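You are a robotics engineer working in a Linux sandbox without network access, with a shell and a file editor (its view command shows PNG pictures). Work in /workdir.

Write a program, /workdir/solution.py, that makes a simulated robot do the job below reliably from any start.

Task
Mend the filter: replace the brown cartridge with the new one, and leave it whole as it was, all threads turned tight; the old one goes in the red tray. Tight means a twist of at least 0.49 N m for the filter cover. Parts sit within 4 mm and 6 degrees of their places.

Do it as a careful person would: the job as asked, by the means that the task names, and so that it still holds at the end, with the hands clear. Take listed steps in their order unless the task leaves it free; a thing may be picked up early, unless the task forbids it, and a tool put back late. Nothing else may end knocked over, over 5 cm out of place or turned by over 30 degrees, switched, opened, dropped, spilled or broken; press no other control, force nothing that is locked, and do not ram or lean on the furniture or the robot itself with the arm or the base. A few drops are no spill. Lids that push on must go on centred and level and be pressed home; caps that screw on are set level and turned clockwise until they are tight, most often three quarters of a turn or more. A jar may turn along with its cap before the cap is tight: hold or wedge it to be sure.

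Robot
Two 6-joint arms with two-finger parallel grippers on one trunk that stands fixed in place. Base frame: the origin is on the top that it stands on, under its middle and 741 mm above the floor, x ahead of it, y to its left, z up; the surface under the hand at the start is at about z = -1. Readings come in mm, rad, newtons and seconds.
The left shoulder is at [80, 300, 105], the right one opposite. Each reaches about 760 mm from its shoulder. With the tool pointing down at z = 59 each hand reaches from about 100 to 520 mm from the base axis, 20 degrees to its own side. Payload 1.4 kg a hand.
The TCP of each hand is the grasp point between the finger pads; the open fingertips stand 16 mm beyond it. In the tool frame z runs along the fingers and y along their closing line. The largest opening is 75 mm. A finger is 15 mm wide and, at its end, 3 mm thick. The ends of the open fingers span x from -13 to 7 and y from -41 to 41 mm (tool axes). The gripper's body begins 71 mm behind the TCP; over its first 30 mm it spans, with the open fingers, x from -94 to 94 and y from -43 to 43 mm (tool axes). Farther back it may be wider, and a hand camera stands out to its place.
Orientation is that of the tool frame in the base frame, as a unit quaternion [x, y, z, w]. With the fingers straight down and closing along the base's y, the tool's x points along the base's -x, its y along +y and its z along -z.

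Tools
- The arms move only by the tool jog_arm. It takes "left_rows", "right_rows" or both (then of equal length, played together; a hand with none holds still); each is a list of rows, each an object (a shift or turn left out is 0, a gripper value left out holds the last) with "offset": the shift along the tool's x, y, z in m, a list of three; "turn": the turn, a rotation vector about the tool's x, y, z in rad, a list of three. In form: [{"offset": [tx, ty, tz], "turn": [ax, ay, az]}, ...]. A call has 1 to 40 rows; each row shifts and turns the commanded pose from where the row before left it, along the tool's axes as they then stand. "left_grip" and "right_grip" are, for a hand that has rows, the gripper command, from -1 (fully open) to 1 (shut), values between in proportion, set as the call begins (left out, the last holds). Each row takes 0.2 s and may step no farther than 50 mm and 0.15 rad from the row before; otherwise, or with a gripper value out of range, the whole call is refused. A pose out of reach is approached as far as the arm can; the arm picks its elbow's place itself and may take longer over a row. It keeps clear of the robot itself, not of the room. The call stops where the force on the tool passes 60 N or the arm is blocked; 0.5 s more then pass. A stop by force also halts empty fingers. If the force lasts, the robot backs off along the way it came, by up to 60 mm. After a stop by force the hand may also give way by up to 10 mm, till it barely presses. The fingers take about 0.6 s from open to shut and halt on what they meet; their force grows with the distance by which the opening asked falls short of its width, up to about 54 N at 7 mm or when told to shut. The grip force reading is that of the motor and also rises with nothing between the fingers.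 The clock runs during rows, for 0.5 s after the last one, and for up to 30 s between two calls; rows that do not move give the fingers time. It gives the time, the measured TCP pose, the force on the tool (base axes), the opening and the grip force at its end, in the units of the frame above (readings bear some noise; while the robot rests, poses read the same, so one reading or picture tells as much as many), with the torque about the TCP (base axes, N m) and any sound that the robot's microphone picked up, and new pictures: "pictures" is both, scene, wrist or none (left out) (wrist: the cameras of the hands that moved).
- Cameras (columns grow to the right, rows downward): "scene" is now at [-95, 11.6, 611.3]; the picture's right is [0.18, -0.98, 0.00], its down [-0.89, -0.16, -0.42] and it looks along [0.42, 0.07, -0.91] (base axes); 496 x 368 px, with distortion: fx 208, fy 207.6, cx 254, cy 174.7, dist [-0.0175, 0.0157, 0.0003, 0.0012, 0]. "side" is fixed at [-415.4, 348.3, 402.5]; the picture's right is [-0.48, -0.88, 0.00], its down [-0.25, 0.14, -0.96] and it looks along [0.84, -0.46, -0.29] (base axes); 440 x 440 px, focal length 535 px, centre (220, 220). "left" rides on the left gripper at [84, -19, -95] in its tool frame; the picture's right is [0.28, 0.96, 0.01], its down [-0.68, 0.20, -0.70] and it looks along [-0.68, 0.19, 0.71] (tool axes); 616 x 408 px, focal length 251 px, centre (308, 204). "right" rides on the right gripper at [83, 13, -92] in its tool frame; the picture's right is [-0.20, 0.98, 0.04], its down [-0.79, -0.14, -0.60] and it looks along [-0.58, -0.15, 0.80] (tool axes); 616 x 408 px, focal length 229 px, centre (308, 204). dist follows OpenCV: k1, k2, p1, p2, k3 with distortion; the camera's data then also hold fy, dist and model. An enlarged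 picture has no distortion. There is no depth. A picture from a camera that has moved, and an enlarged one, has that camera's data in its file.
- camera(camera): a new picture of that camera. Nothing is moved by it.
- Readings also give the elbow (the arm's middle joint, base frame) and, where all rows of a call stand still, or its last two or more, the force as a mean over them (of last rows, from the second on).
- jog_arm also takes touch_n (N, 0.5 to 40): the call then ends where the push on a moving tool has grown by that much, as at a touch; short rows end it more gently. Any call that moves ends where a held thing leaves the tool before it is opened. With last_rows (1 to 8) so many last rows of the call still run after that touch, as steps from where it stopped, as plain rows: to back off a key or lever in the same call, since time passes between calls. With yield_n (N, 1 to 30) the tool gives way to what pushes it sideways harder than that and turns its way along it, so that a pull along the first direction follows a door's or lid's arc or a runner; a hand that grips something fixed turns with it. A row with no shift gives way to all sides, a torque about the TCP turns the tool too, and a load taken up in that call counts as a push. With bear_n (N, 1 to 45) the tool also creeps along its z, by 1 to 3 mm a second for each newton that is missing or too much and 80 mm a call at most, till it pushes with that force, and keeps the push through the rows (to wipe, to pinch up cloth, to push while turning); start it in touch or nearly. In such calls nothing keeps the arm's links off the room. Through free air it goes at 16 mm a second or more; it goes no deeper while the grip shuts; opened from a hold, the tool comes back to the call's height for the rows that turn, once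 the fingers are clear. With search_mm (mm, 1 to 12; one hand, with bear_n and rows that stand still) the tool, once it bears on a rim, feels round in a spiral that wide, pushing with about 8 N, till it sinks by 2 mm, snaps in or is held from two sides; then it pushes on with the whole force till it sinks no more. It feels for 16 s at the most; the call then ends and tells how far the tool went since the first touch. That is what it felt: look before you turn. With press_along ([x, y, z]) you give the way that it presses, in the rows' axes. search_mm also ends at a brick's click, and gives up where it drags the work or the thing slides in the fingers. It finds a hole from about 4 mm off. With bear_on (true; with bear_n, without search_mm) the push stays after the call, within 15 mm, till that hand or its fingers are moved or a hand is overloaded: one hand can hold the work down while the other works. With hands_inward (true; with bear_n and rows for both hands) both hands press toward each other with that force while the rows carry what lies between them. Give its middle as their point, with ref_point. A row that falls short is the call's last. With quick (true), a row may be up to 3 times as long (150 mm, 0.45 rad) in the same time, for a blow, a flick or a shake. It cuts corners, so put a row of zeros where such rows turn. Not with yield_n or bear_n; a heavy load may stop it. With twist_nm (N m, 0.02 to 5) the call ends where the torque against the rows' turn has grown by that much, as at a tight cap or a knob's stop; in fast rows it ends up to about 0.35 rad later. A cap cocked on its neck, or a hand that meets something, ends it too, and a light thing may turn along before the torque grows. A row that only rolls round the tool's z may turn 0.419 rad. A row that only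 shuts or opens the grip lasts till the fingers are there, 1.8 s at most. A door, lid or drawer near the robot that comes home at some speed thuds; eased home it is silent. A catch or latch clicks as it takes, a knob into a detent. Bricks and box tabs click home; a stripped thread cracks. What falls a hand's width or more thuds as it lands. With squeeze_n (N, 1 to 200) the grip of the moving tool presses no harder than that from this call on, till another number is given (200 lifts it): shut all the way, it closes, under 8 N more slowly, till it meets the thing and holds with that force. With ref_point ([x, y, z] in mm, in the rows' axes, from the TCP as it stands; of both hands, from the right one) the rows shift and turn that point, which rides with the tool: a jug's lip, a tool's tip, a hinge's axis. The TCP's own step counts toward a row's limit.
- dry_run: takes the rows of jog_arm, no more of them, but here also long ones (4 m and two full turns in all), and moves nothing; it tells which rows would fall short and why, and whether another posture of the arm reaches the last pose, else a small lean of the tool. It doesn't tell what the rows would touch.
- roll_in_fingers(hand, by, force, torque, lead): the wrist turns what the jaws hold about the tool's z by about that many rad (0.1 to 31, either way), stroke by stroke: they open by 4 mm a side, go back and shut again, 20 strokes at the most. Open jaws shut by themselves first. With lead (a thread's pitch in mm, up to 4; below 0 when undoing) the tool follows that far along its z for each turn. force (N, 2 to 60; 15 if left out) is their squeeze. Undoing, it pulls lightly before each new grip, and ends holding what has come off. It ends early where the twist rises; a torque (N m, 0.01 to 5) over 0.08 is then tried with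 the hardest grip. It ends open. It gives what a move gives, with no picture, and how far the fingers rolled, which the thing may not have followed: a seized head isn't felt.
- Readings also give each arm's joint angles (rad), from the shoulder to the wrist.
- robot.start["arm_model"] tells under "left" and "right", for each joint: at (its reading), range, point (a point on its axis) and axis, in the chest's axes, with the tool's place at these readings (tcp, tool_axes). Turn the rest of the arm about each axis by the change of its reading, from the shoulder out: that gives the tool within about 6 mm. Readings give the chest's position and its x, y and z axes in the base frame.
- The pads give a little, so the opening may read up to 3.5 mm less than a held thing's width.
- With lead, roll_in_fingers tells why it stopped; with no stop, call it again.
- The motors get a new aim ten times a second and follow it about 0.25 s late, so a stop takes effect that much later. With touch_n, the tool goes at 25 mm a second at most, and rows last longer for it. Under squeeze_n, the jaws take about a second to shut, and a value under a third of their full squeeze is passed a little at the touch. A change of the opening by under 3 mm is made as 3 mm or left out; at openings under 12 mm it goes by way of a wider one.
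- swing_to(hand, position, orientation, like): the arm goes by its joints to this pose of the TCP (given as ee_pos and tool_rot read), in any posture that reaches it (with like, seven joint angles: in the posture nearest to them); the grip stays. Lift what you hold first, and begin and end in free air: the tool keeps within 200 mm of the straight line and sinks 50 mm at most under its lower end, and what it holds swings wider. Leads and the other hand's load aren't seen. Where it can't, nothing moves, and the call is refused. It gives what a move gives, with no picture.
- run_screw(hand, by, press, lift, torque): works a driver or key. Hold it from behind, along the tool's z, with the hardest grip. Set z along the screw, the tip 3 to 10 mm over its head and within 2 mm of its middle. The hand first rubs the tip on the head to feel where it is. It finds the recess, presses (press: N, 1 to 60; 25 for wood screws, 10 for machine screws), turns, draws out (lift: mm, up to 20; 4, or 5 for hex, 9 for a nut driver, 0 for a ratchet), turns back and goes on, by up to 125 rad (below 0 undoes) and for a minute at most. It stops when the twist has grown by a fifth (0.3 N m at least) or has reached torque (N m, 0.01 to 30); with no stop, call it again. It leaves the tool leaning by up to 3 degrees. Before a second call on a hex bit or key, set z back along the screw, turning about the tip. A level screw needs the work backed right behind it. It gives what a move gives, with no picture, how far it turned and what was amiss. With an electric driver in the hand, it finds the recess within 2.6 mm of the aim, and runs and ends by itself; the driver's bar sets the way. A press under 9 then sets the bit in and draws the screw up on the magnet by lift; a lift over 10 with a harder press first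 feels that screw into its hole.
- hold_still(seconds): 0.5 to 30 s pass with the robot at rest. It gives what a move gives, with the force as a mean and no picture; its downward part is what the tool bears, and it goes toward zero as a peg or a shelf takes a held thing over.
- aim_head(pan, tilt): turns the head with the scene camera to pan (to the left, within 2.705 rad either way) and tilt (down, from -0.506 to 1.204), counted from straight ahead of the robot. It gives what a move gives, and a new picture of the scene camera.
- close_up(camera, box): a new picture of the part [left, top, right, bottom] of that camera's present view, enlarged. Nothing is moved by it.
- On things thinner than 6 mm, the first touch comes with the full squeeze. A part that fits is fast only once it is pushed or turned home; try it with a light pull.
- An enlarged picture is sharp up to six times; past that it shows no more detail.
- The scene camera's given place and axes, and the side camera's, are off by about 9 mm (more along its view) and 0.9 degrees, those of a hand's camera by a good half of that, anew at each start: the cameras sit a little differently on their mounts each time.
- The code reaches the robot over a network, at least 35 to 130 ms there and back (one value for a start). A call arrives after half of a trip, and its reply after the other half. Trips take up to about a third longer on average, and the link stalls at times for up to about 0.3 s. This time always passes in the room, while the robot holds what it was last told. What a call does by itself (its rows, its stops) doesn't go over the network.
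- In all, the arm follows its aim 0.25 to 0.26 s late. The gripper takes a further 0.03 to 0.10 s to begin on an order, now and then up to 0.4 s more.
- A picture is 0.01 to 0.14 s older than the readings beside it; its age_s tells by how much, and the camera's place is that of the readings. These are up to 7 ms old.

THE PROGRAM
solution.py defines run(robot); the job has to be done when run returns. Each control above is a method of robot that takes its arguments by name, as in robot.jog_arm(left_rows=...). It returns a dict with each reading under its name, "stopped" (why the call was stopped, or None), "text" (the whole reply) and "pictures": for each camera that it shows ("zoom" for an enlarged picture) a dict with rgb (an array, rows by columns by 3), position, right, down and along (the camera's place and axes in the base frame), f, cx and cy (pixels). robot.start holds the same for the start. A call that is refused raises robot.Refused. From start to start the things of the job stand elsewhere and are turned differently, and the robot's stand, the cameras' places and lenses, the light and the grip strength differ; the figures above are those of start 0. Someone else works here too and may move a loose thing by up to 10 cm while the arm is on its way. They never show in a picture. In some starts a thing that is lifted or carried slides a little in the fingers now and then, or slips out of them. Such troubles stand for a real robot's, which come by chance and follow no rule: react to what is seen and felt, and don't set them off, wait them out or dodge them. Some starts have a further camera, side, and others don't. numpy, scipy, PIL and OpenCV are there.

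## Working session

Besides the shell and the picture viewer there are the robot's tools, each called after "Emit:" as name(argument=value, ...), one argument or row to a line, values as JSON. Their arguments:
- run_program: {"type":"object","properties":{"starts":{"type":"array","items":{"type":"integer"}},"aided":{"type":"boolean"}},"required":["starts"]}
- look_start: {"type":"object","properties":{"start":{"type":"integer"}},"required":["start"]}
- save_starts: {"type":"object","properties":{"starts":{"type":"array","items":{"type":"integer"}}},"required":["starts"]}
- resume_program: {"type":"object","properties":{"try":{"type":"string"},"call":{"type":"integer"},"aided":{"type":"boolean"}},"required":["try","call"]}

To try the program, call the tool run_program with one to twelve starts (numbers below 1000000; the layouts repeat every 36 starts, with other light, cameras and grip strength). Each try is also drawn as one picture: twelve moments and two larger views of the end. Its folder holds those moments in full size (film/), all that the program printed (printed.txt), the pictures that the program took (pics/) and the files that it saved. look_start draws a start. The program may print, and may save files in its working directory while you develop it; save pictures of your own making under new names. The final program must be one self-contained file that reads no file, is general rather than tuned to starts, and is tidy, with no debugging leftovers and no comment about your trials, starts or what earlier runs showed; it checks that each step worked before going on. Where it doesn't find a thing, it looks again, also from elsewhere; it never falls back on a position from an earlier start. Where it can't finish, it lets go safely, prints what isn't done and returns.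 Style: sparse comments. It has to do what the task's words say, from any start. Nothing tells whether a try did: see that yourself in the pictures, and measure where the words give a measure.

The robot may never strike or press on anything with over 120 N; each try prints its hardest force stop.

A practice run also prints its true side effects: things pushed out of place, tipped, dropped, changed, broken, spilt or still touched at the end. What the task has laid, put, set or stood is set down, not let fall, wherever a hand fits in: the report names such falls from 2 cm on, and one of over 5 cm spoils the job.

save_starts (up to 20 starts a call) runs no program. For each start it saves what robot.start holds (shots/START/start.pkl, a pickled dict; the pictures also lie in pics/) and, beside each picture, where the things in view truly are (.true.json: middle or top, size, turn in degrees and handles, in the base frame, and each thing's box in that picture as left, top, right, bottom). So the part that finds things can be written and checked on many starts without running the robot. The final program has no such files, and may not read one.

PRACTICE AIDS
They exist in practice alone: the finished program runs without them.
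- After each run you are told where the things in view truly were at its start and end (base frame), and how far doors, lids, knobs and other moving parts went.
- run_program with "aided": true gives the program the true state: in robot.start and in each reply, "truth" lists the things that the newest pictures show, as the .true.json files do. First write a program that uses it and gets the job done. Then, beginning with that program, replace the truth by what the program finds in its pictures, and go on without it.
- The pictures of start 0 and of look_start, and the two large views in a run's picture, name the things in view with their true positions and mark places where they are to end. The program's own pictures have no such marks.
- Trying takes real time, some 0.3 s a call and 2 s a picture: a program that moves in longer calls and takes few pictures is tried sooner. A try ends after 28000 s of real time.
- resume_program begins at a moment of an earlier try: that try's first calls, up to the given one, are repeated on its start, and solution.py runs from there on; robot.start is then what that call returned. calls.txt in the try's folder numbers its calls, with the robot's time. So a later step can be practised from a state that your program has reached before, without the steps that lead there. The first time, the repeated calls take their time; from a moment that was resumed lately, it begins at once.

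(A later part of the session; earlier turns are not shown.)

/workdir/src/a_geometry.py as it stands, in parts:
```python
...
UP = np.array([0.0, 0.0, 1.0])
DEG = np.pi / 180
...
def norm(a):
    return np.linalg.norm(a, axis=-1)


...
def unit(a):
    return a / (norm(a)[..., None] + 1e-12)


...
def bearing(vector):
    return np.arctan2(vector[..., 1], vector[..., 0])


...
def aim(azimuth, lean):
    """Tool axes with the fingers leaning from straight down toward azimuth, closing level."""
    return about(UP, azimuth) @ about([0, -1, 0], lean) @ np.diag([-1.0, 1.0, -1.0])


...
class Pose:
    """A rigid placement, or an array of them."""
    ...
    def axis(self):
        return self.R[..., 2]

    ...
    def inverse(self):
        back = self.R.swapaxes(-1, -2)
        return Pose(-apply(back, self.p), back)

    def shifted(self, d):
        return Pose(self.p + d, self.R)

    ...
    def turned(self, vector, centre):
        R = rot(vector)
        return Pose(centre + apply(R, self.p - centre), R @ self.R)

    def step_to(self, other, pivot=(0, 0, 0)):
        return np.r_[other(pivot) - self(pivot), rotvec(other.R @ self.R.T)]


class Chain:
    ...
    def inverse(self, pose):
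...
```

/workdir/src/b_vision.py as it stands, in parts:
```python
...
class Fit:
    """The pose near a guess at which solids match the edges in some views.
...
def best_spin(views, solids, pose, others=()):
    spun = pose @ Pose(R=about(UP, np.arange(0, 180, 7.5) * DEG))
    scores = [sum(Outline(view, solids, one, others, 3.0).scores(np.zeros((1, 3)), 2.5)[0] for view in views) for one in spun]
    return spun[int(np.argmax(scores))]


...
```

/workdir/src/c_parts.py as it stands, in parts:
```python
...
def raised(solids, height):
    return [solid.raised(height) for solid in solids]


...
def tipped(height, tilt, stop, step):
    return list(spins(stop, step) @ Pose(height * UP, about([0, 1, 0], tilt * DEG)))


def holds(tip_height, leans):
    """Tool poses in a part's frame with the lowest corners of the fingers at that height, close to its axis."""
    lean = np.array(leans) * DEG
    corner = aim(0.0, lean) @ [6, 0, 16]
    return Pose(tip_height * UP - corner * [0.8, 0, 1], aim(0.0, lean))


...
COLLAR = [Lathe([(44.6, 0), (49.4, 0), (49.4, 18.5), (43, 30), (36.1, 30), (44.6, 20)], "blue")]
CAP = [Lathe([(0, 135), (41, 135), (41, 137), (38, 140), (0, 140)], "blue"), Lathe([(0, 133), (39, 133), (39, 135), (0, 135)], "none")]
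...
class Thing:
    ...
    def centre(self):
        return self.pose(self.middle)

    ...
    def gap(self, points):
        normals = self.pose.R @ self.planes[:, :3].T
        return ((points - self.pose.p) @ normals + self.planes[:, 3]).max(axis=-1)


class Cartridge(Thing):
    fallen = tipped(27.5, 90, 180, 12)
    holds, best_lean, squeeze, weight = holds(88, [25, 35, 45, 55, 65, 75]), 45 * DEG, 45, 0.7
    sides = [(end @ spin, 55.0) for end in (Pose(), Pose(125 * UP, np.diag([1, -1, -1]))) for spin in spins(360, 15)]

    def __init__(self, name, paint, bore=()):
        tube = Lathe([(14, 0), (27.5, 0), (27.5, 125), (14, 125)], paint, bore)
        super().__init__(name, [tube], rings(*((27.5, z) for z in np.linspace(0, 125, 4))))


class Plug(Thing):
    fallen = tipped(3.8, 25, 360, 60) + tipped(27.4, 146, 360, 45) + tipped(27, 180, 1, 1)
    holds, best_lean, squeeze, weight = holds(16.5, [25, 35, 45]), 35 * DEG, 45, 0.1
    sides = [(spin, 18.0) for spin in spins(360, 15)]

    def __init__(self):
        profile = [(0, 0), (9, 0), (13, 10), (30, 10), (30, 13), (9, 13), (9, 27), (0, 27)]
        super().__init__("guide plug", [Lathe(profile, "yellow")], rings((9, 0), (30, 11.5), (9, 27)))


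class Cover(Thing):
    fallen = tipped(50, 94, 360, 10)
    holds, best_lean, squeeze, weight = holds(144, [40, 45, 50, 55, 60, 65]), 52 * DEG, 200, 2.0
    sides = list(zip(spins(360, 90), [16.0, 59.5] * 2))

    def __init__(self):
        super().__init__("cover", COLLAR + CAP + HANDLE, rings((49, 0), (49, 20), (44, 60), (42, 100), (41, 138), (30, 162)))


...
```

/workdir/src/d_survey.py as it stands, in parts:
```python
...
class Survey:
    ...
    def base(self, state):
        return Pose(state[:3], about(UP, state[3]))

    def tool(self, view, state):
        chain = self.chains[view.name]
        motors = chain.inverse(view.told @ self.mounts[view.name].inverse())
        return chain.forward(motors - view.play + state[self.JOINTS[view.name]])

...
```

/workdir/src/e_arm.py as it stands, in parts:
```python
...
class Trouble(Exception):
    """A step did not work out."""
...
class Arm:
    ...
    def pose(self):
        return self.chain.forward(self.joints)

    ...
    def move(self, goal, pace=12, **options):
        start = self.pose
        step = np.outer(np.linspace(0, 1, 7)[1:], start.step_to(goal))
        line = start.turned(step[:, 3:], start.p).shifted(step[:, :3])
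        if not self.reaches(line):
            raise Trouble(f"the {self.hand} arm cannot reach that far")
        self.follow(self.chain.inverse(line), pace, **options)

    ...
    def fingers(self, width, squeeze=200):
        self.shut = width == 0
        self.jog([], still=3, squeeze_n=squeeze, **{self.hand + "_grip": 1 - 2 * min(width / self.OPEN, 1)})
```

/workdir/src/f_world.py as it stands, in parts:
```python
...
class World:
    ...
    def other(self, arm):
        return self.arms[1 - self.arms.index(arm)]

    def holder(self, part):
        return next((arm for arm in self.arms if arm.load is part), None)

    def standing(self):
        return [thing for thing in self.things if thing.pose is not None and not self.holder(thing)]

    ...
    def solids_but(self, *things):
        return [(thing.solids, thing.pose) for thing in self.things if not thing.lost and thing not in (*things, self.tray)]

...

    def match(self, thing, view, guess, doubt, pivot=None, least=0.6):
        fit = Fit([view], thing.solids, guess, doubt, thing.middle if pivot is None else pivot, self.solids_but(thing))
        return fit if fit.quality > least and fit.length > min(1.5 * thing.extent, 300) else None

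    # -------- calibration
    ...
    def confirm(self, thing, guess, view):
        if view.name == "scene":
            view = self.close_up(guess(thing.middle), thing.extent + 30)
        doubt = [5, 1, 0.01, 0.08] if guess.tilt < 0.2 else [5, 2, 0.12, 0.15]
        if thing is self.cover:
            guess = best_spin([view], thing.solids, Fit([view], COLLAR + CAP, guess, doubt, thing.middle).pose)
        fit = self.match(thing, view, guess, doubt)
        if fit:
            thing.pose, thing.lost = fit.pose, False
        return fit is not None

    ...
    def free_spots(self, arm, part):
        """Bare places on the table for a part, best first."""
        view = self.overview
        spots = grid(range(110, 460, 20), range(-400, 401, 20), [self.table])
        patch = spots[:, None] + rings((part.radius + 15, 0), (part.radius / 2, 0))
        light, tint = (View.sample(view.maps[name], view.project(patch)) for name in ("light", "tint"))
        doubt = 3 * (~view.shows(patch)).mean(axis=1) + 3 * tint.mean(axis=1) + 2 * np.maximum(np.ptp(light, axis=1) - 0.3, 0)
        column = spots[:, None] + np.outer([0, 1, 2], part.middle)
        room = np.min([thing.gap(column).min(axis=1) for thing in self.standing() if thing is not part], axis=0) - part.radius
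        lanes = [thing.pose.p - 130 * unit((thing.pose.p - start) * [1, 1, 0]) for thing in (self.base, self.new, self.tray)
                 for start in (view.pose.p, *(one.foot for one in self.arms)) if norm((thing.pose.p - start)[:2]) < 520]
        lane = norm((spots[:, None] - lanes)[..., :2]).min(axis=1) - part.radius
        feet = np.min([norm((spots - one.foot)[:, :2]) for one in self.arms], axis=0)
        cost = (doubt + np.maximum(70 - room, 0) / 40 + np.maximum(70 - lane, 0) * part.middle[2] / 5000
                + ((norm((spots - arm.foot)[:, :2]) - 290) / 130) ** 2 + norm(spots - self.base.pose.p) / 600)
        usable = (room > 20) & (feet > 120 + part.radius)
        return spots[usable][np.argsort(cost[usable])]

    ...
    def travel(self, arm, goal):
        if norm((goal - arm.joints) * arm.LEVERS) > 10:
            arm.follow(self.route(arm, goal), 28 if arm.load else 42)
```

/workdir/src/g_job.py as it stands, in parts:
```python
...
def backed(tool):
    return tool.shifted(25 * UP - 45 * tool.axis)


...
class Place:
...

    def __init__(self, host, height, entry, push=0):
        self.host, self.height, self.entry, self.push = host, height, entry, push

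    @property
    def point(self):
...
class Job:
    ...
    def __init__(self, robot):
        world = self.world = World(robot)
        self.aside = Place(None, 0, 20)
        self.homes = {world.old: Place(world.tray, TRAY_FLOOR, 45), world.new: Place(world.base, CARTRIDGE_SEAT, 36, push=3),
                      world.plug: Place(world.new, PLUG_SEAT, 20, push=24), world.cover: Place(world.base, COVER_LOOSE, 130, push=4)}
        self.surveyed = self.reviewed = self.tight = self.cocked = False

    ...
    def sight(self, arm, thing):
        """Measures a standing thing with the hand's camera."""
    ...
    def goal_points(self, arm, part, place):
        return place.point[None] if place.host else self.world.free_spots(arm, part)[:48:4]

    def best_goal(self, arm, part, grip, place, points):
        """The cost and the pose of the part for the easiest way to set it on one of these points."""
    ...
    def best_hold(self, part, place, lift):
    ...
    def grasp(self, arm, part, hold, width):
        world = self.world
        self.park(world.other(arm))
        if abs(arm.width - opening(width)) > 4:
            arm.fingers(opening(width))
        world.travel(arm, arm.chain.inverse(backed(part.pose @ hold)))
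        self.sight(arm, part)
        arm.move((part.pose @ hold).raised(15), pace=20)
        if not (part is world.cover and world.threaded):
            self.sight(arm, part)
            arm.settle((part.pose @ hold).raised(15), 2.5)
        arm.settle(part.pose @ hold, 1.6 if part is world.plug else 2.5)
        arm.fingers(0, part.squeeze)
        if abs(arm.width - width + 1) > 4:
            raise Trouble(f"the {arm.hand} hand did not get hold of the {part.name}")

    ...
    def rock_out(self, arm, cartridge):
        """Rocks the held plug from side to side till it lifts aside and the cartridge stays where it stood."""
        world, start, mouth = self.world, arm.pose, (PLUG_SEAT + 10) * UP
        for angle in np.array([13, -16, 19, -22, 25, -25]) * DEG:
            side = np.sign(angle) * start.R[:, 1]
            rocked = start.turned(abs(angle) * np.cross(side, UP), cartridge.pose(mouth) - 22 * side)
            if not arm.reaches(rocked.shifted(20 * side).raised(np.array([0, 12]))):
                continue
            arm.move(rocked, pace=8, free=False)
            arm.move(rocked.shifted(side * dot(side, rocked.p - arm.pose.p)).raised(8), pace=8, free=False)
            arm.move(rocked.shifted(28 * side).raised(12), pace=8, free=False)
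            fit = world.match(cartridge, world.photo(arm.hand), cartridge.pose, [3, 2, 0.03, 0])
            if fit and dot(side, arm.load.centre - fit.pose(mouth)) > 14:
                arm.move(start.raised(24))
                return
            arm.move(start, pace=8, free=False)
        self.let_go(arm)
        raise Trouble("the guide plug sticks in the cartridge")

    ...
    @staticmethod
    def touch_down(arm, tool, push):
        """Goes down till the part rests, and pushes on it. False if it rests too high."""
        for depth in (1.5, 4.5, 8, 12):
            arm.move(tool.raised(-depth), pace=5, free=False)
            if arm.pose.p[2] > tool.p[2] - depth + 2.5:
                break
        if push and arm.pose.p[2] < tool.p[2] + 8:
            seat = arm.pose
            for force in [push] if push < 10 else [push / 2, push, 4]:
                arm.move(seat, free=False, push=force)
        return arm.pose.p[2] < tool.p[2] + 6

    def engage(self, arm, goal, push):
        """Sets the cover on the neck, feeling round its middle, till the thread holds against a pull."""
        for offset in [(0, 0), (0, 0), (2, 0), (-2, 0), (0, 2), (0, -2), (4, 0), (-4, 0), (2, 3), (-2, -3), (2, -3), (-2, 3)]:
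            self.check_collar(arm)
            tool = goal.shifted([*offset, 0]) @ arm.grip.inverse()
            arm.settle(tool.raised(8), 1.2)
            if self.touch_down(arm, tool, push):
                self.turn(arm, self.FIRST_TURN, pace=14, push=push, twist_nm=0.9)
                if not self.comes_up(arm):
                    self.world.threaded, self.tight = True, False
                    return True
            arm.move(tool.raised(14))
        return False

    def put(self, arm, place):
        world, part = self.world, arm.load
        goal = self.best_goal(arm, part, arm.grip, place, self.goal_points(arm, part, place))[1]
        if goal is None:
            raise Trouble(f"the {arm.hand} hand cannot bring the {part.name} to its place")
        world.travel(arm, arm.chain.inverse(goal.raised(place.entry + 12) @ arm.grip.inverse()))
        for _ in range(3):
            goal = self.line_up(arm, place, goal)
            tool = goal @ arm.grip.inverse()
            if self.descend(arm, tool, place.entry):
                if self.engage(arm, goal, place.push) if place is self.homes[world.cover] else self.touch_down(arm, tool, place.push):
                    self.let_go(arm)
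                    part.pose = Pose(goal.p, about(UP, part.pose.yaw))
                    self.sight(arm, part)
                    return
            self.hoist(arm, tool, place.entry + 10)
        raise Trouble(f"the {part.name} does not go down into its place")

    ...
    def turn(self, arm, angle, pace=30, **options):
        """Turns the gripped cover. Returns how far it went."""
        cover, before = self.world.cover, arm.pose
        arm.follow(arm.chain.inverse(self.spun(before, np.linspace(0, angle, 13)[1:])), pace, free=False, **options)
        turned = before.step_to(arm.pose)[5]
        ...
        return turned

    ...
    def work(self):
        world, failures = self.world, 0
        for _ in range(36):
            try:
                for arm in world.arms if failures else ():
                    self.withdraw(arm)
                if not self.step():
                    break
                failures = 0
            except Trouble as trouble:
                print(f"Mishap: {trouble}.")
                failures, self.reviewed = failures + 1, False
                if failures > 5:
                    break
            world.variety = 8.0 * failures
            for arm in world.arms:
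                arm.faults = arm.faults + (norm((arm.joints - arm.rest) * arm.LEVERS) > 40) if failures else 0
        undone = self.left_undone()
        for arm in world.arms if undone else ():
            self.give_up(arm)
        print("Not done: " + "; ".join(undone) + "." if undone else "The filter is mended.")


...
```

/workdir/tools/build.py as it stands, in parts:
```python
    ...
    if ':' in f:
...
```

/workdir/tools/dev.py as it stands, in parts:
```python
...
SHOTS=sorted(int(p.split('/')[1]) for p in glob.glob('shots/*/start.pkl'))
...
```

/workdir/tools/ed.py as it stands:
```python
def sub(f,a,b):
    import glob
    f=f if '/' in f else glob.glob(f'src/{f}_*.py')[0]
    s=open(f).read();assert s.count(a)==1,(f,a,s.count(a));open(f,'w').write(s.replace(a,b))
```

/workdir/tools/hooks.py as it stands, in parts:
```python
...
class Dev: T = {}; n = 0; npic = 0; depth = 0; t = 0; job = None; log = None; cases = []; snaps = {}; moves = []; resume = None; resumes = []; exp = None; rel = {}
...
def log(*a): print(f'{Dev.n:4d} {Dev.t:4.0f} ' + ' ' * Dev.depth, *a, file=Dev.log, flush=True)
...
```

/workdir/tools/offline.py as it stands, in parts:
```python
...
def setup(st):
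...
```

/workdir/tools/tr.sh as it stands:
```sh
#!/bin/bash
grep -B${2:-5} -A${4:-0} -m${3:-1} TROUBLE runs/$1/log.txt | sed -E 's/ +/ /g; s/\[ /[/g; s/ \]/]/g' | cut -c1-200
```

View /workdir/tmp/b.png

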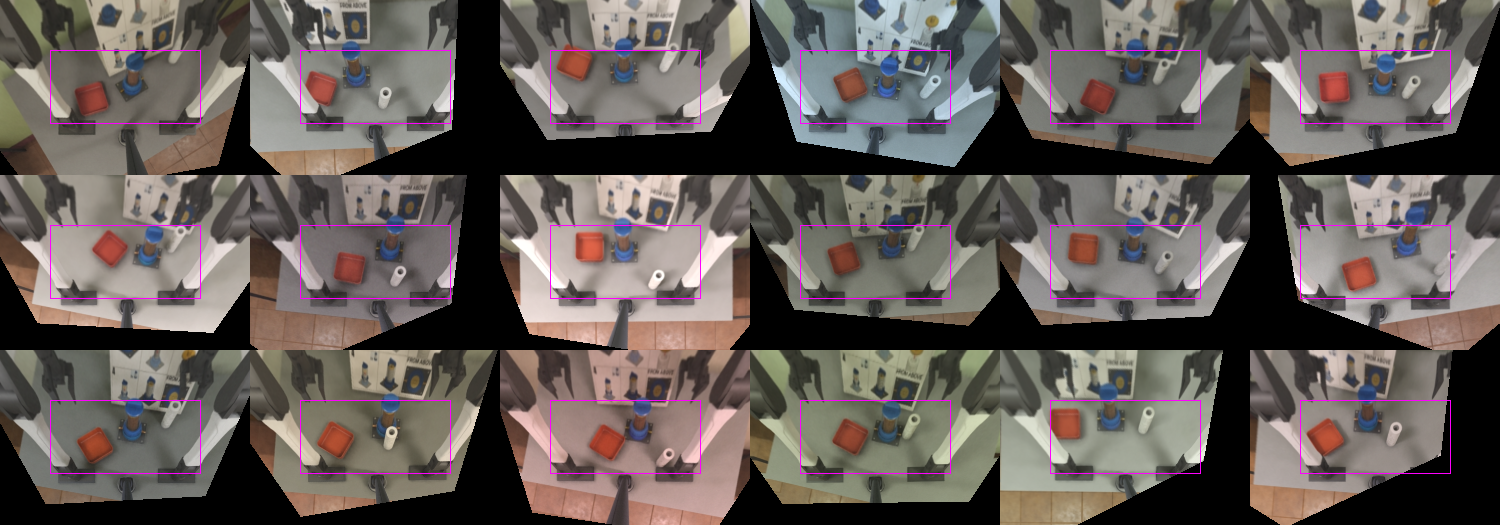

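```bash
cd /workdir && python3 - <<'E'
exec(open('tools/ed.py').read())
sub('f','''    def match(self, thing, view, guess, doubt, pivot=None, least=0.6):
        fit = Fit([view], thing.solids, guess, doubt, thing.middle if pivot is None else pivot, self.solids_but(thing))
        return fit if fit.quality > least and fit.length > min(1.5 * thing.extent, 300) else None
''','''    def match(self, thing, view, guess, doubt, pivot=None):
        rest = doubt, thing.middle if pivot is None else pivot, self.solids_but(thing)
        fit, least = Fit([view], thing.solids, guess, *rest), 0.6
        if thing is self.cover and not self.holder(thing) and fit.quality > 0.3 and (thing.lost or fit.quality < 0.75):
            spun = Fit([view], thing.solids, best_spin([view], thing.solids, fit.pose), *rest)
            fit, least = spun if thing.lost or spun.quality > fit.quality + 0.05 else fit, 0.5
        return fit if fit.quality > least and fit.length > min(1.5 * thing.extent, 300) else None
''')
sub('f','''        if thing is self.cover:
            guess = best_spin([view], thing.solids, Fit([view], COLLAR + CAP, guess, doubt, thing.middle).pose)
''','')
sub('f','''        cost = (doubt + np.maximum(70 - room, 0) / 40 + np.maximum(70 - lane, 0) * part.middle[2] / 5000
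                + ((norm((spots - arm.foot)[:, :2]) - 290) / 130) ** 2 + norm(spots - self.base.pose.p) / 600)
        usable = (room > 20) & (feet > 120 + part.radius)
''','''        stretched = np.clip((norm((self.base.pose.p - arm.foot)[:2]) - 460) / 80, 0, 1)
        cost = (doubt + np.maximum(70 - room, 0) / 40 + np.maximum(70 - lane, 0) * part.middle[2] / 5000
                + [1, stretched] @ ((feet - 290) / 130) ** 2 + norm(spots - self.base.pose.p) / 600)
        usable = (room > 20) & (feet.min(axis=0) > 120 + part.radius)
''')
sub('f','''feet = np.min([norm((spots - one.foot)[:, :2]) for one in self.arms], axis=0)''','''feet = np.array([norm((spots - one.foot)[:, :2]) for one in (arm, self.other(arm))])''')
sub('g','''        world.travel(arm, arm.chain.inverse(backed(part.pose @ hold)))
        self.sight(arm, part)
''','''        planned = part.pose @ hold
        world.travel(arm, arm.chain.inverse(backed(planned)))
        self.sight(arm, part)
        if norm(planned.step_to(part.pose @ hold)[3:]) > 22 * DEG:
            raise Trouble(f"the {part.name} is not turned as it seemed")
''')
sub('g','''        self.host, self.height, self.entry, self.push = host, height, entry, push
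''','''        self.host, self.height, self.entry, self.push = host, height, entry, push
        self.leeway = 6 if push else 16
''')
sub('g','''    def touch_down(arm, tool, push):
        """Goes down till the part rests, and pushes on it. False if it rests too high."""
        for depth in (1.5, 4.5, 8, 12):
            arm.move(tool.raised(-depth), pace=5, free=False)
            if arm.pose.p[2] > tool.p[2] - depth + 2.5:
                break
        if push and arm.pose.p[2] < tool.p[2] + 8:
            seat = arm.pose
            for force in [push] if push < 10 else [push / 2, push, 4]:
                arm.move(seat, free=False, push=force)
        return arm.pose.p[2] < tool.p[2] + 6
''','''    def touch_down(arm, tool, place):
        """Goes down till the part rests, and pushes on it. False if it rests too high."""
        for depth in (1.5, 4.5, 8, 12, 16, 20):
            arm.move(tool.raised(-depth), pace=5, free=False)
            if arm.pose.p[2] > tool.p[2] - depth + 2.5:
                break
        seat = arm.pose
        for push in place.pushes if seat.p[2] < tool.p[2] + place.leeway + 2 else ():
            arm.move(seat, free=False, push=push)
        return arm.pose.p[2] < tool.p[2] + place.leeway
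''')
sub('g','''entry, push=0):
        self.host, self.height, self.entry, self.push = host, height, entry, push
        self.leeway = 6 if push else 16''','''entry, pushes=()):
        self.host, self.height, self.entry, self.pushes = host, height, entry, pushes
        self.leeway = 6 if pushes else 16''')
sub('g','36, push=3)','36, [3])');sub('g','20, push=24)','20, [12, 24, 4])');sub('g','130, push=4)','130, [4])')
sub('g','def engage(self, arm, goal, push):','def engage(self, arm, goal, place):')
sub('g','''            if self.touch_down(arm, tool, push):
                self.turn(arm, self.FIRST_TURN, pace=14, push=push, twist_nm=0.9)''','''            if self.touch_down(arm, tool, place):
                self.turn(arm, self.FIRST_TURN, pace=14, push=place.pushes[-1], twist_nm=0.9)''')
sub('g','''self.engage(arm, goal, place.push) if place is self.homes[world.cover] else self.touch_down(arm, tool, place.push)''','''self.engage(arm, goal, place) if place is self.homes[world.cover] else self.touch_down(arm, tool, place)''')
sub('g','''                arm.faults = arm.faults + (norm((arm.joints - arm.rest) * arm.LEVERS) > 40) if failures else 0''','''                busy = arm.load is not None or norm((arm.joints - arm.rest) * arm.LEVERS) > 40
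                arm.faults = arm.faults + busy if failures else 0''')
E
cat > tmp/p3.py <<'E'
exec(open('tools/offline.py').read())
rng=np.random.default_rng(1)
for name in sys.argv[1:]:
  res=[]
  for st in SHOTS:
    J,w=setup(st);part=getattr(w,name)
    a,hold,width=J.best_hold(w.cover,J.aside,145);w.cover.pose=J.best_goal(a,w.cover,hold.inverse(),J.aside,J.goal_points(a,w.cover,J.aside))[1]
    a,hold,width=J.best_hold(w.plug,J.aside,45);w.plug.pose=J.best_goal(a,w.plug,hold.inverse(),J.aside,J.goal_points(a,w.plug,J.aside))[1]
    for p in (w.old,w.new,w.plug):
        if p is part: break
        p.pose=Pose(J.homes[p].point)
    origin=part.pose.p*[1,1,0]+w.table*UP
    for k in range(2):
        for _ in range(200):
            part.pose=part.fallen[rng.integers(len(part.fallen))];part.pose=part.pose.shifted(origin+np.r_[rng.normal(size=2)*(40+_),0]-part.centre*[1,1,0])
            if min(t.gap(part.pose(part.corners)).min() for t in w.standing() if t is not part)>3 and min(norm((part.centre-a.foot)[:2]) for a in w.arms)>150: break
        r=''
        for place in (J.homes[part],J.aside):
            c=J.best_hold(part,place,35)
            if c: r=f"{'H' if place.host else 'a'}{180-np.arccos(-abs(c[1].axis[2]))/DEG:.0f}";break
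        res.append(r or f"--({part.centre[0]:.0f},{part.centre[1]:.0f},b{bearing(part.pose.axis)/DEG:.0f},t{part.pose.tilt/DEG:.0f})")
  print(name,sum(r[0]!='-' for r in res),len(res),' '.join(res))
E
time python3 tmp/p3.py new old | cut -c1-1200
```

```text
new 27 38 H55 --(452,-249,b156,t90) --(190,-34,b72,t90) --(197,-75,b144,t90) H55 --(389,-245,b12,t90) H65 H75 --(305,-209,b12,t90) H75 --(315,-164,b12,t90) H65 --(367,-259,b0,t90) H75 H65 --(186,-63,b84,t90) H75 H75 H55 --(391,-256,b156,t90) H75 H75 --(226,-380,b0,t90) H55 H65 --(322,-199,b36,t90) H75 H75 H75 H65 H75 H75 H75 H55 H65 H75 H75 H55
old 23 38 a75 H55 --(463,5,b48,t90) --(384,230,b156,t90) H65 H65 H75 H75 --(339,94,b144,t90) H55 --(151,-50,b72,t90) H55 H65 H75 --(270,-166,b156,t90) --(388,-173,b12,t90) --(423,-106,b84,t90) H75 H55 H75 --(497,16,b108,t90) --(331,-174,b12,t90) H75 H65 --(261,-199,b12,t90) --(281,70,b24,t90) --(265,-174,b132,t90) H65 --(213,-89,b72,t90) --(128,-136,b156,t90) H65 H75 --(353,212,b168,t90) H55 a65 H75 H65 H75
real	0m30.662s
user	0m30.138s
sys	0m0.191s
```

```bash
cd /workdir && python3 - <<'E'
exec(open('tools/ed.py').read())
sub('c','''def holds(tip_height, leans):
    """Tool poses in a part's frame with the lowest corners of the fingers at that height, close to its axis."""
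    lean = np.array(leans) * DEG
    corner = aim(0.0, lean) @ [6, 0, 16]
    return Pose(tip_height * UP - corner * [0.8, 0, 1], aim(0.0, lean))
''','''def holds(tip_height, leans):
    """Tool poses in a part's frame with the lowest corners of the fingers at that height, close to its axis."""
    lean = np.array(leans) * DEG
    corner = aim(0.0, lean) @ [6, 0, 16]
    return list(Pose(tip_height * UP - corner * [0.8, 0, 1], aim(0.0, lean)))
''')
sub('c','holds(88, [25, 35, 45, 55, 65, 75]), 45','holds(88, range(25, 76, 10)) + holds(106, [85, 92]), 45')
sub('c','holds(144, [40, 45, 50, 55, 60, 65])','holds(144, [40, 45, 50, 55, 60, 65, 78, 90])')
sub('c','fallen = tipped(3.8, 25, 360, 60) + tipped(27.4, 146, 360, 45) + tipped(27, 180, 1, 1)','fallen = tipped(3.8, 25, 360, 60) + tipped(27.4, 146, 360, 45) + tipped(27, 180, 1, 1)')
sub('g','rocked.shifted(20 * side).raised(np.array([0, 12]))','rocked.shifted(np.outer([0, 1], 18 * side + 12 * UP))')
sub('g','rocked.shifted(28 * side).raised(12)','rocked.shifted(18 * side + 12 * UP)')
sub('g','fit.pose(mouth)) > 14','fit.pose(mouth)) > 9')
E
time python3 tmp/p3.py new old cover | cut -c1-900
```

```text
new 37 38 H55 H88 H85 H88 H55 H88 H65 H75 H88 H85 H85 H65 --(367,-259,b0,t90) H75 H65 H85 H75 H75 H55 H88 H75 H75 H75 H55 H65 H85 H75 H75 H75 H65 H75 H75 H75 H55 H65 H75 H75 H55
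old 27 38 a75 H55 --(463,5,b48,t90) --(384,230,b156,t90) H65 H65 H75 H85 --(339,94,b144,t90) H55 H85 H55 H65 H75 --(270,-166,b156,t90) --(388,-173,b12,t90) --(423,-106,b84,t90) H75 H55 H75 --(497,16,b108,t90) H85 H65 H75 H75 H75 --(454,-57,b24,t90) H55 H55 H85 H75 H75 H75 H65 --(443,161,b168,t90) --(347,-103,b108,t90) --(280,-159,b36,t90) H55
cover 25 38 --(443,296,b30,t94) --(416,277,b70,t94) H90 --(375,-148,b-30,t94) H55 H78 H90 H65 --(290,-309,b180,t94) H50 --(479,306,b-70,t94) --(433,261,b-30,t94) --(160,-20,b-60,t94) H90 H90 H55 H78 --(336,-187,b-160,t94) H55 --(170,17,b-80,t94) H90 H65 --(176,-99,b100,t94) --(142,-160,b-110,t94) H55 H65 H55 H50 H90 H90 H55 H55 --(169,-5,b10,t94) H55 H55 H65 --(355,-403,b100,t94) H55
real	0m51.717s
user	0m50.994s
sys	0m0.247s
```

```bash
cd /workdir && cat > tmp/inj.py <<'E'

_put = Job.put
def put(job, arm, place):
    w = job.world; k = int(abs(w.link.robot.start['left_ee_pos'][0] * 10 + w.link.robot.start['right_ee_pos'][2] * 10))
    target = [w.new, w.old, w.cover, w.plug, w.new, w.old][k % 6]
    if arm.load is target and not getattr(Dev, 'done', 0):
        Dev.done = 1; part = arm.load; rng = np.random.default_rng(k)
        goal = job.best_goal(arm, part, arm.grip, job.aside, job.goal_points(arm, part, job.aside))[1]
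        w.travel(arm, arm.chain.inverse(goal.raised(45) @ arm.grip.inverse()))
        tool = goal.raised(35) @ arm.grip.inverse()
        if part is not w.plug: tool = tool.turned(rng.choice([-1, 1]) * 38 * DEG * unit(np.cross(tool.R[:, 1], UP) + 0.3 * rng.normal() * tool.R[:, 1]), goal.raised(35)(part.middle))
        log('INJECT', part.name)
        arm.move(tool); arm.fingers(75); arm.load = None; arm.move(arm.pose.raised(60)); arm.load = part; arm.fingers(0)
        raise Trouble('INJECTED drop of the ' + part.name)
    return _put(job, arm, place)
Job.put = put
E
python3 tools/build.py tmp/inj.py
```

```text
1853 lines
```

Emit:
run_program(
  starts=[83,108,111,114,117,120,121,123,127,110,112,113],
  aided=true,
)

```text
start 83: the program ran to its end; ended at 1109 s after 667 calls; force stops 0; side effects: none; picture: runs/024_start83/film.png
truly, at the start (base frame, mm): cartridge middle [238.0, -348.0, 62.0], turned 139.0 degrees; yellow guide plug middle [383.0, -165.0, 148.0], turned -81.0 degrees; filter cover middle [383.0, -165.0, 111.0], turned -81.0 degrees; brown cartridge middle [383.0, -165.0, 82.0], turned -81.0 degrees; scrap top [213.0, 103.0, 3.0], turned -73.0 degrees; leaflet middle [556.0, -89.0, 132.0], turned -83.0 degrees; red tray middle [213.0, 103.0, 17.0], turned -73.0 degrees
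truly, at the end (base frame, mm): cartridge middle [384.0, -165.0, 82.0], turned -123.0 degrees; yellow guide plug middle [385.0, -165.0, 148.0], turned -119.0 degrees; filter cover middle [383.0, -165.0, 111.0], turned -60.0 degrees; brown cartridge middle [216.0, 106.0, 66.0], turned -44.0 degrees; scrap top [213.0, 103.0, 3.0], turned -73.0 degrees; red tray middle [213.0, 103.0, 17.0], turned -73.0 degrees; leaflet middle [556.0, -89.0, 132.0], turned -83.0 degrees
Mishap: the right arm cannot reach that far.
The filter is mended.

start 108: the program ran to its end; ended at 883 s after 806 calls; force stops 0; side effects: none; picture: runs/024_start108/film.png
truly, at the start (base frame, mm): cartridge middle [465.0, -268.0, 61.0], turned -81.0 degrees; yellow guide plug middle [306.0, -27.0, 147.0], turned -58.0 degrees; filter cover middle [306.0, -27.0, 110.0], turned -58.0 degrees; brown cartridge middle [306.0, -27.0, 81.0], turned -58.0 degrees; scrap top [215.0, 205.0, 3.0], turned -73.0 degrees; red tray middle [215.0, 205.0, 16.0], turned -73.0 degrees; leaflet middle [542.0, -39.0, 132.0], turned -64.0 degrees
truly, at the end (base frame, mm): cartridge middle [349.0, -216.0, 61.0], turned -46.0 degrees; yellow guide plug middle [303.0, 22.0, 150.0], turned -55.0 degrees; filter cover middle [303.0, 15.0, 114.0], turned 129.0 degrees; brown cartridge middle [304.0, -4.0, 87.0], turned -57.0 degrees; scrap top [215.0, 205.0, 3.0], turned -73.0 degrees; red tray middle [215.0, 205.0, 16.0], turned -73.0 degrees; leaflet middle [542.0, -39.0, 132.0], turned -64.0 degrees
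Mishap: the cover slipped out of the left hand.
Mishap: the guide plug is not where it was.
Mishap: the guide plug is nowhere to be seen.
Mishap: the guide plug is nowhere to be seen.
Mishap: the old cartridge is not where it was.
Mishap: the right arm fell short: held up.
Not done: the old cartridge is not in the red tray; the new cartridge is not in the filter; the guide plug is not on the new cartridge; the cover is not screwed on tight.

start 111: the program ran to its end; ended at 990 s after 580 calls; force stops 0; side effects: none; picture: runs/024_start111/film.png
truly, at the start (base frame, mm): cartridge middle [253.0, -282.0, 55.0], turned -140.0 degrees; yellow guide plug middle [285.0, -56.0, 141.0], turned -99.0 degrees; filter cover middle [285.0, -56.0, 104.0], turned -99.0 degrees; brown cartridge middle [285.0, -56.0, 75.0], turned -99.0 degrees; scrap top [287.0, 156.0, -3.0], turned -66.0 degrees; red tray middle [287.0, 156.0, 10.0], turned -66.0 degrees; leaflet middle [498.0, -104.0, 125.0], turned -103.0 degrees
truly, at the end (base frame, mm): 
Mishap: INJECTED drop of the new cartridge.
The filter is mended.

start 114: the program ran to its end; ended at 948 s after 539 calls; force stops 0; side effects: none; picture: runs/024_start114/film.png
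truly, at the start (base frame, mm): cartridge middle [360.0, -263.0, 56.0], turned 161.0 degrees; yellow guide plug middle [311.0, -122.0, 142.0], turned -101.0 degrees; filter cover middle [311.0, -122.0, 105.0], turned -101.0 degrees; brown cartridge middle [311.0, -122.0, 76.0], turned -101.0 degrees; scrap top [341.0, 101.0, -3.0], turned -130.0 degrees; leaflet middle [589.0, -201.0, 126.0], turned -105.0 degrees; red tray middle [341.0, 101.0, 11.0], turned -130.0 degrees
truly, at the end (base frame, mm): cartridge middle [313.0, -123.0, 76.0], turned 176.0 degrees; yellow guide plug middle [314.0, -122.0, 142.0], turned -94.0 degrees; filter cover middle [311.0, -122.0, 105.0], turned -47.0 degrees; brown cartridge middle [342.0, 98.0, 60.0], turned -34.0 degrees; scrap top [341.0, 101.0, -3.0], turned -130.0 degrees; red tray middle [341.0, 101.0, 11.0], turned -130.0 degrees; leaflet middle [589.0, -201.0, 126.0], turned -105.0 degrees
Mishap: INJECTED drop of the guide plug.
The filter is mended.

start 117: the program ran to its end; ended at 778 s after 602 calls; force stops 0; side effects: none; picture: runs/024_start117/film.png
truly, at the start (base frame, mm): cartridge middle [380.0, -217.0, 59.0], turned -157.0 degrees; yellow guide plug middle [369.0, -95.0, 145.0], turned -86.0 degrees; filter cover middle [369.0, -95.0, 107.0], turned -86.0 degrees; brown cartridge middle [369.0, -95.0, 79.0], turned -86.0 degrees; scrap top [289.0, 185.0, 0.0], turned -71.0 degrees; red tray middle [289.0, 185.0, 14.0], turned -71.0 degrees; leaflet middle [550.0, -60.0, 129.0], turned -85.0 degrees
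truly, at the end (base frame, mm): cartridge middle [380.0, -217.0, 59.0], turned -157.0 degrees; yellow guide plug middle [346.0, -339.0, 10.0], turned -131.0 degrees; filter cover middle [149.0, -6.0, 77.0], turned 85.0 degrees; brown cartridge middle [231.0, 312.0, 24.0], turned -92.0 degrees; scrap top [290.0, 185.0, 0.0], turned -72.0 degrees; red tray middle [290.0, 185.0, 14.0], turned -72.0 degrees; leaflet middle [550.0, -60.0, 129.0], turned -85.0 degrees
Mishap: the cover is not where it was.
Mishap: the cover is not where it was.
Mishap: the cover is not where it was.
Mishap: the cover slipped out of the right hand.
Mishap: the old cartridge does not go down into its place.
Mishap: the old cartridge does not go down into its place.
Mishap: the old cartridge does not go down into its place.
Mishap: the left hand cannot bring the old cartridge to its place.
Mishap: the left hand cannot bring the old cartridge to its place.
Mishap: the left hand cannot bring the old cartridge to its place.
Not done: the old cartridge is not in the red tray; the new cartridge is not in the filter; the guide plug is not on the new cartridge; the cover is not screwed on tight.

start 120: the program ran to its end; ended at 1640 s after 896 calls; force stops 0; side effects: none; picture: runs/024_start120/film.png
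truly, at the start (base frame, mm): cartridge middle [370.0, -235.0, 58.0], turned 153.0 degrees; yellow guide plug middle [324.0, -34.0, 144.0], turned -100.0 degrees; filter cover middle [324.0, -34.0, 107.0], turned -100.0 degrees; brown cartridge middle [324.0, -34.0, 78.0], turned -100.0 degrees; scrap top [227.0, 180.0, 0.0], turned -59.0 degrees; leaflet middle [556.0, -132.0, 128.0], turned -99.0 degrees; red tray middle [227.0, 180.0, 13.0], turned -59.0 degrees
truly, at the end (base frame, mm): cartridge middle [370.0, -235.0, 58.0], turned 153.0 degrees; yellow guide plug middle [370.0, -56.0, 145.0], turned -101.0 degrees; filter cover middle [360.0, -49.0, 111.0], turned 121.0 degrees; brown cartridge middle [345.0, -44.0, 83.0], turned -101.0 degrees; scrap top [227.0, 180.0, 0.0], turned -59.0 degrees; red tray middle [227.0, 180.0, 13.0], turned -59.0 degrees; leaflet middle [556.0, -132.0, 128.0], turned -99.0 degrees
Mishap: the cover slipped out of the left hand.
Mishap: the cover is nowhere to be seen.
Mishap: the cover is nowhere to be seen.
Mishap: the cover is nowhere to be seen.
Mishap: the cover is nowhere to be seen.
Mishap: the cover is nowhere to be seen.
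Not done: the old cartridge is not in the red tray; the new cartridge is not in the filter; the guide plug is not on the new cartridge; the cover is not screwed on tight.

start 121: the program ran to its end; ended at 1482 s after 1009 calls; force stops 0; side effects: none; picture: runs/024_start121/film.png
truly, at the start (base frame, mm): cartridge middle [226.0, -68.0, 57.0], turned -49.0 degrees; yellow guide plug middle [322.0, -57.0, 143.0], turned -96.0 degrees; filter cover middle [322.0, -57.0, 106.0], turned -96.0 degrees; brown cartridge middle [322.0, -57.0, 77.0], turned -96.0 degrees; scrap top [244.0, 232.0, -1.0], turned -122.0 degrees; red tray middle [244.0, 232.0, 12.0], turned -122.0 degrees; leaflet middle [614.0, -85.0, 127.0], turned -100.0 degrees
truly, at the end (base frame, mm): cartridge middle [324.0, -57.0, 77.0], turned -49.0 degrees; yellow guide plug middle [323.0, -57.0, 143.0], turned -127.0 degrees; filter cover middle [322.0, -57.0, 106.0], turned -42.0 degrees; brown cartridge middle [244.0, 232.0, 61.0], turned 23.0 degrees; scrap top [242.0, 233.0, -1.0], turned -121.0 degrees; red tray middle [242.0, 233.0, 12.0], turned -121.0 degrees; leaflet middle [614.0, -85.0, 127.0], turned -100.0 degrees
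Mishap: the red tray is nowhere to be seen.
Mishap: the red tray is nowhere to be seen.
Mishap: the right hand's camera does not make out the filter.
Mishap: INJECTED drop of the cover.
The filter is mended.

start 123: the program ran to its end; ended at 593 s after 417 calls; force stops 0; side effects: none; picture: runs/024_start123/film.png
truly, at the start (base frame, mm): cartridge middle [128.0, -215.0, 54.0], turned 88.0 degrees; yellow guide plug middle [318.0, -78.0, 140.0], turned -100.0 degrees; filter cover middle [318.0, -78.0, 102.0], turned -100.0 degrees; brown cartridge middle [318.0, -78.0, 74.0], turned -100.0 degrees; scrap top [233.0, 104.0, -5.0], turned -121.0 degrees; red tray middle [233.0, 104.0, 9.0], turned -121.0 degrees; leaflet middle [571.0, -43.0, 124.0], turned -92.0 degrees
truly, at the end (base frame, mm): cartridge middle [128.0, -215.0, 54.0], turned 88.0 degrees; yellow guide plug middle [334.0, 403.0, 5.0], turned -47.0 degrees; filter cover middle [351.0, 261.0, 72.0], turned 166.0 degrees; brown cartridge middle [182.0, -20.0, 35.0], turned -169.0 degrees; scrap top [235.0, 110.0, -5.0], turned -119.0 degrees; red tray middle [235.0, 110.0, 9.0], turned -119.0 degrees; leaflet middle [571.0, -43.0, 124.0], turned -92.0 degrees
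Mishap: INJECTED drop of the old cartridge.
Mishap: no hand can get at the old cartridge.
Mishap: no hand can get at the old cartridge.
Mishap: no hand can get at the old cartridge.
Mishap: no hand can get at the old cartridge.
Mishap: no hand can get at the old cartridge.
Not done: the old cartridge is not in the red tray; the new cartridge is not in the filter; the guide plug is not on the new cartridge; the cover is not screwed on tight.

start 127: the program ran to its end; ended at 998 s after 609 calls; force stops 0; side effects: none; picture: runs/024_start127/film.png
truly, at the start (base frame, mm): cartridge middle [147.0, -194.0, 58.0], turned 176.0 degrees; yellow guide plug middle [251.0, -56.0, 144.0], turned -124.0 degrees; filter cover middle [251.0, -56.0, 107.0], turned -124.0 degrees; brown cartridge middle [251.0, -56.0, 78.0], turned -124.0 degrees; scrap top [358.0, 212.0, -1.0], turned -170.0 degrees; red tray middle [358.0, 212.0, 13.0], turned -170.0 degrees; leaflet middle [514.0, -127.0, 128.0], turned -122.0 degrees
truly, at the end (base frame, mm): cartridge middle [252.0, -57.0, 78.0], turned -71.0 degrees; yellow guide plug middle [252.0, -58.0, 144.0], turned -147.0 degrees; filter cover middle [251.0, -56.0, 107.0], turned -46.0 degrees; brown cartridge middle [363.0, 211.0, 62.0], turned -72.0 degrees; scrap top [358.0, 212.0, -1.0], turned -170.0 degrees; red tray middle [358.0, 212.0, 13.0], turned -170.0 degrees; leaflet middle [514.0, -127.0, 128.0], turned -122.0 degrees
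Mishap: the left arm cannot reach that far.
The filter is mended.

start 110: the program ran to its end; ended at 929 s after 557 calls; force stops 0; side effects: none; picture: runs/024_start110/film.png
truly, at the start (base frame, mm): cartridge middle [381.0, -235.0, 56.0], turned 30.0 degrees; yellow guide plug middle [353.0, 6.0, 142.0], turned -86.0 degrees; filter cover middle [353.0, 6.0, 105.0], turned -86.0 degrees; brown cartridge middle [353.0, 6.0, 76.0], turned -86.0 degrees; scrap top [397.0, 287.0, -3.0], turned -113.0 degrees; red tray middle [397.0, 287.0, 11.0], turned -113.0 degrees; leaflet middle [582.0, -39.0, 126.0], turned -90.0 degrees
truly, at the end (base frame, mm): cartridge middle [355.0, 6.0, 76.0], turned 60.0 degrees; yellow guide plug middle [356.0, 6.0, 142.0], turned -93.0 degrees; filter cover middle [353.0, 6.0, 105.0], turned -30.0 degrees; brown cartridge middle [399.0, 287.0, 60.0], turned -64.0 degrees; scrap top [397.0, 287.0, -3.0], turned -113.0 degrees; red tray middle [397.0, 287.0, 11.0], turned -113.0 degrees; leaflet middle [582.0, -39.0, 126.0], turned -90.0 degrees
Mishap: INJECTED drop of the guide plug.
The filter is mended.

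start 112: the program ran to its end; ended at 1107 s after 715 calls; force stops 0; side effects: none; picture: runs/024_start112/film.png
truly, at the start (base frame, mm): cartridge middle [312.0, -192.0, 58.0], turned 48.0 degrees; yellow guide plug middle [348.0, -48.0, 144.0], turned -98.0 degrees; filter cover middle [348.0, -48.0, 107.0], turned -98.0 degrees; brown cartridge middle [348.0, -48.0, 78.0], turned -98.0 degrees; scrap top [199.0, 157.0, 0.0], turned -115.0 degrees; leaflet middle [544.0, -109.0, 128.0], turned -93.0 degrees; red tray middle [199.0, 157.0, 13.0], turned -115.0 degrees
truly, at the end (base frame, mm): cartridge middle [348.0, -50.0, 78.0], turned 48.0 degrees; yellow guide plug middle [349.0, -50.0, 144.0], turned -90.0 degrees; filter cover middle [348.0, -48.0, 107.0], turned -30.0 degrees; brown cartridge middle [200.0, 153.0, 62.0], turned -90.0 degrees; scrap top [200.0, 157.0, 0.0], turned -115.0 degrees; red tray middle [200.0, 157.0, 13.0], turned -115.0 degrees; leaflet middle [544.0, -109.0, 128.0], turned -93.0 degrees
Mishap: INJECTED drop of the old cartridge.
Mishap: the new cartridge does not go down into its place.
Mishap: the new cartridge does not go down into its place.
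Mishap: the new cartridge is not where it was.
The filter is mended.

start 113: the program ran to its end; ended at 978 s after 596 calls; force stops 0; side effects: none; picture: runs/024_start113/film.png
truly, at the start (base frame, mm): cartridge middle [233.0, -190.0, 58.0], turned -19.0 degrees; yellow guide plug middle [284.0, -46.0, 144.0], turned -93.0 degrees; filter cover middle [284.0, -46.0, 107.0], turned -93.0 degrees; brown cartridge middle [284.0, -46.0, 78.0], turned -93.0 degrees; scrap top [258.0, 225.0, -1.0], turned -85.0 degrees; red tray middle [258.0, 225.0, 13.0], turned -85.0 degrees; leaflet middle [509.0, -119.0, 128.0], turned -79.0 degrees
truly, at the end (base frame, mm): cartridge middle [285.0, -47.0, 78.0], turned 175.0 degrees; yellow guide plug middle [287.0, -47.0, 144.0], turned -93.0 degrees; filter cover middle [284.0, -46.0, 107.0], turned -47.0 degrees; brown cartridge middle [264.0, 219.0, 62.0], turned -33.0 degrees; scrap top [258.0, 225.0, -1.0], turned -85.0 degrees; red tray middle [258.0, 225.0, 13.0], turned -85.0 degrees; leaflet middle [509.0, -119.0, 128.0], turned -79.0 degrees
Mishap: INJECTED drop of the new cartridge.
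The filter is mended.
```

```bash
cd /workdir; for s in 108 120; do tools/tr.sh 024_start$s 9 1 4 | cut -c1-150; tail -1 runs/024_start$s/log.txt | cut -c1-160; done; grep -B8 -A3 "TROUBLE the cover slipped" runs/024_start117/log.txt | sed -E 's/ +/ /g' | cut -c1-150
```

```text
 187 374 follow> l[307 -23 197] az-47 ln50 e[1.2 1.2 0.1]0.3 F[-1 4 -0] Tz-0.1 w16 
 187 374 turn> 45 -> 45.3 T[305 -26 120] y133 t0 
 187 374 comes_up left
 188 375 follow> l[305 -20 207] az-47 ln49 e[-2.4 3.3 -8.0]1.8 F[-2 6 -7] Tz-0.07 w16 B[306 -23 129] T[302 -21 130] y133 t2 
 188 375 comes_up> True 
 189 377 follow> l[305 -20 226] az-47 ln48 e[-2.5 3.2 -7.6]2.2 F[-2 5 -7] Tz0.05 w16 B[306 -23 148] T[301 -21 148] y133 t2 
 190 379 !! MOVED yellow guide plug [305 -25 147] -> [301 40 146] tilt 36
 190 379 !! MOVED brown cartridge [305 -25 81] -> [303 4 88] tilt 31
 190 379 TEXT ['stopped in row 6 (left hand): the held thing left the tool; the commanded pose is now the measured one']
 190 379 TROUBLE the cover slipped out of the left hand
 190 379 withdraw left
 193 385 follow> l[301 297 300] az-1 ln55 e[0.9 -3.5 -0.2]0.6 F[1 -3 3] Tz0.08 w0 
 193 385 withdraw right
 194 386 review 
 806  883  END | cover T[303 15 114] y129 t20 | guide plug T[303 22 150] y-55 t26 | old cartridge T[304 -4 87] y-57 t21 | new cartridge T[349 -216 61] y-46 t0 |
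 185 372 fingers> l 0 -> 15.4 force 53.8 at[331.2 -28.6 191.1] 
 186 374 follow> l[327 -28 192] az-49 ln50 e[0.4 2.0 0.3]0.2 F[3 -1 0] Tz-0.11 w15 
 186 374 turn> 45 -> 45.1 T[324 -33 117] y131 t0 
 186 374 comes_up left
 187 376 follow> l[329 -30 215] az-49 ln51 e[1.6 -1.6 5.1]1.1 F[-2 5 -6] Tz-0.03 w15 B[334 -37 137] T[326 -35 141] y131 t1 
 187 376 comes_up> True 
 188 378 !! MOVED yellow guide plug [324 -34 144] -> [370 -56 145] tilt 26
 188 378 !! MOVED brown cartridge [324 -34 78] -> [345 -44 83] tilt 22
 188 378 TEXT ['stopped in row 6 (left hand): the held thing left the tool; the commanded pose is now the measured one']
 188 378 TROUBLE the cover slipped out of the left hand
 188 378 withdraw left
 191 384 follow> l[298 298 299] az-1 ln55 e[-1.7 -1.7 -0.9]0.6 F[1 -3 4] Tz0.05 w0 
 191 384 withdraw right
 192 385 review 
 896 1640  END | cover T[360 -49 111] y121 t18 | guide plug T[370 -56 145] y-101 t26 | old cartridge T[345 -44 83] y-101 t22 | new cartridge T[370 -235 58] y153
 231 405 follow> r[369 -95 192] az-9 ln55 e[-0.3 -1.4 -0.3]0.1 F[-3 -3 -4] Tz-0.01 w74 
 232 407 fingers> r 0 -> 59.7 force 53.2 at[368.6 -93.4 191.9] 
 233 410 follow> r[370 -98 193] az38 ln55 e[0.6 1.6 0.4]0.7 F[-1 0 -0] Tz-0.07 w60 
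 233 410 turn> 45 -> 46.0 T[369 -96 118] y126 t0 
 233 410 comes_up right
 234 412 follow> r[372 -98 213] az38 ln56 e[1.5 -0.1 2.7]0.8 F[-4 -1 -6] Tz-0.07 w60 B[379 -95 137] T[371 -96 139] y126 t1 
 234 412 comes_up> True 
 235 413 TEXT ['stopped in row 5 (right hand): the held thing left the tool; the commanded pose is now the measured one']
 235 413 TROUBLE the cover slipped out of the right hand
 235 413 withdraw left
 236 415 withdraw right
 239 419 follow> r[298 -303 304] az-1 ln56 e[-2.2 -3.0 4.2]0.9 F[0 2 -3] Tz0.03 w0 
```

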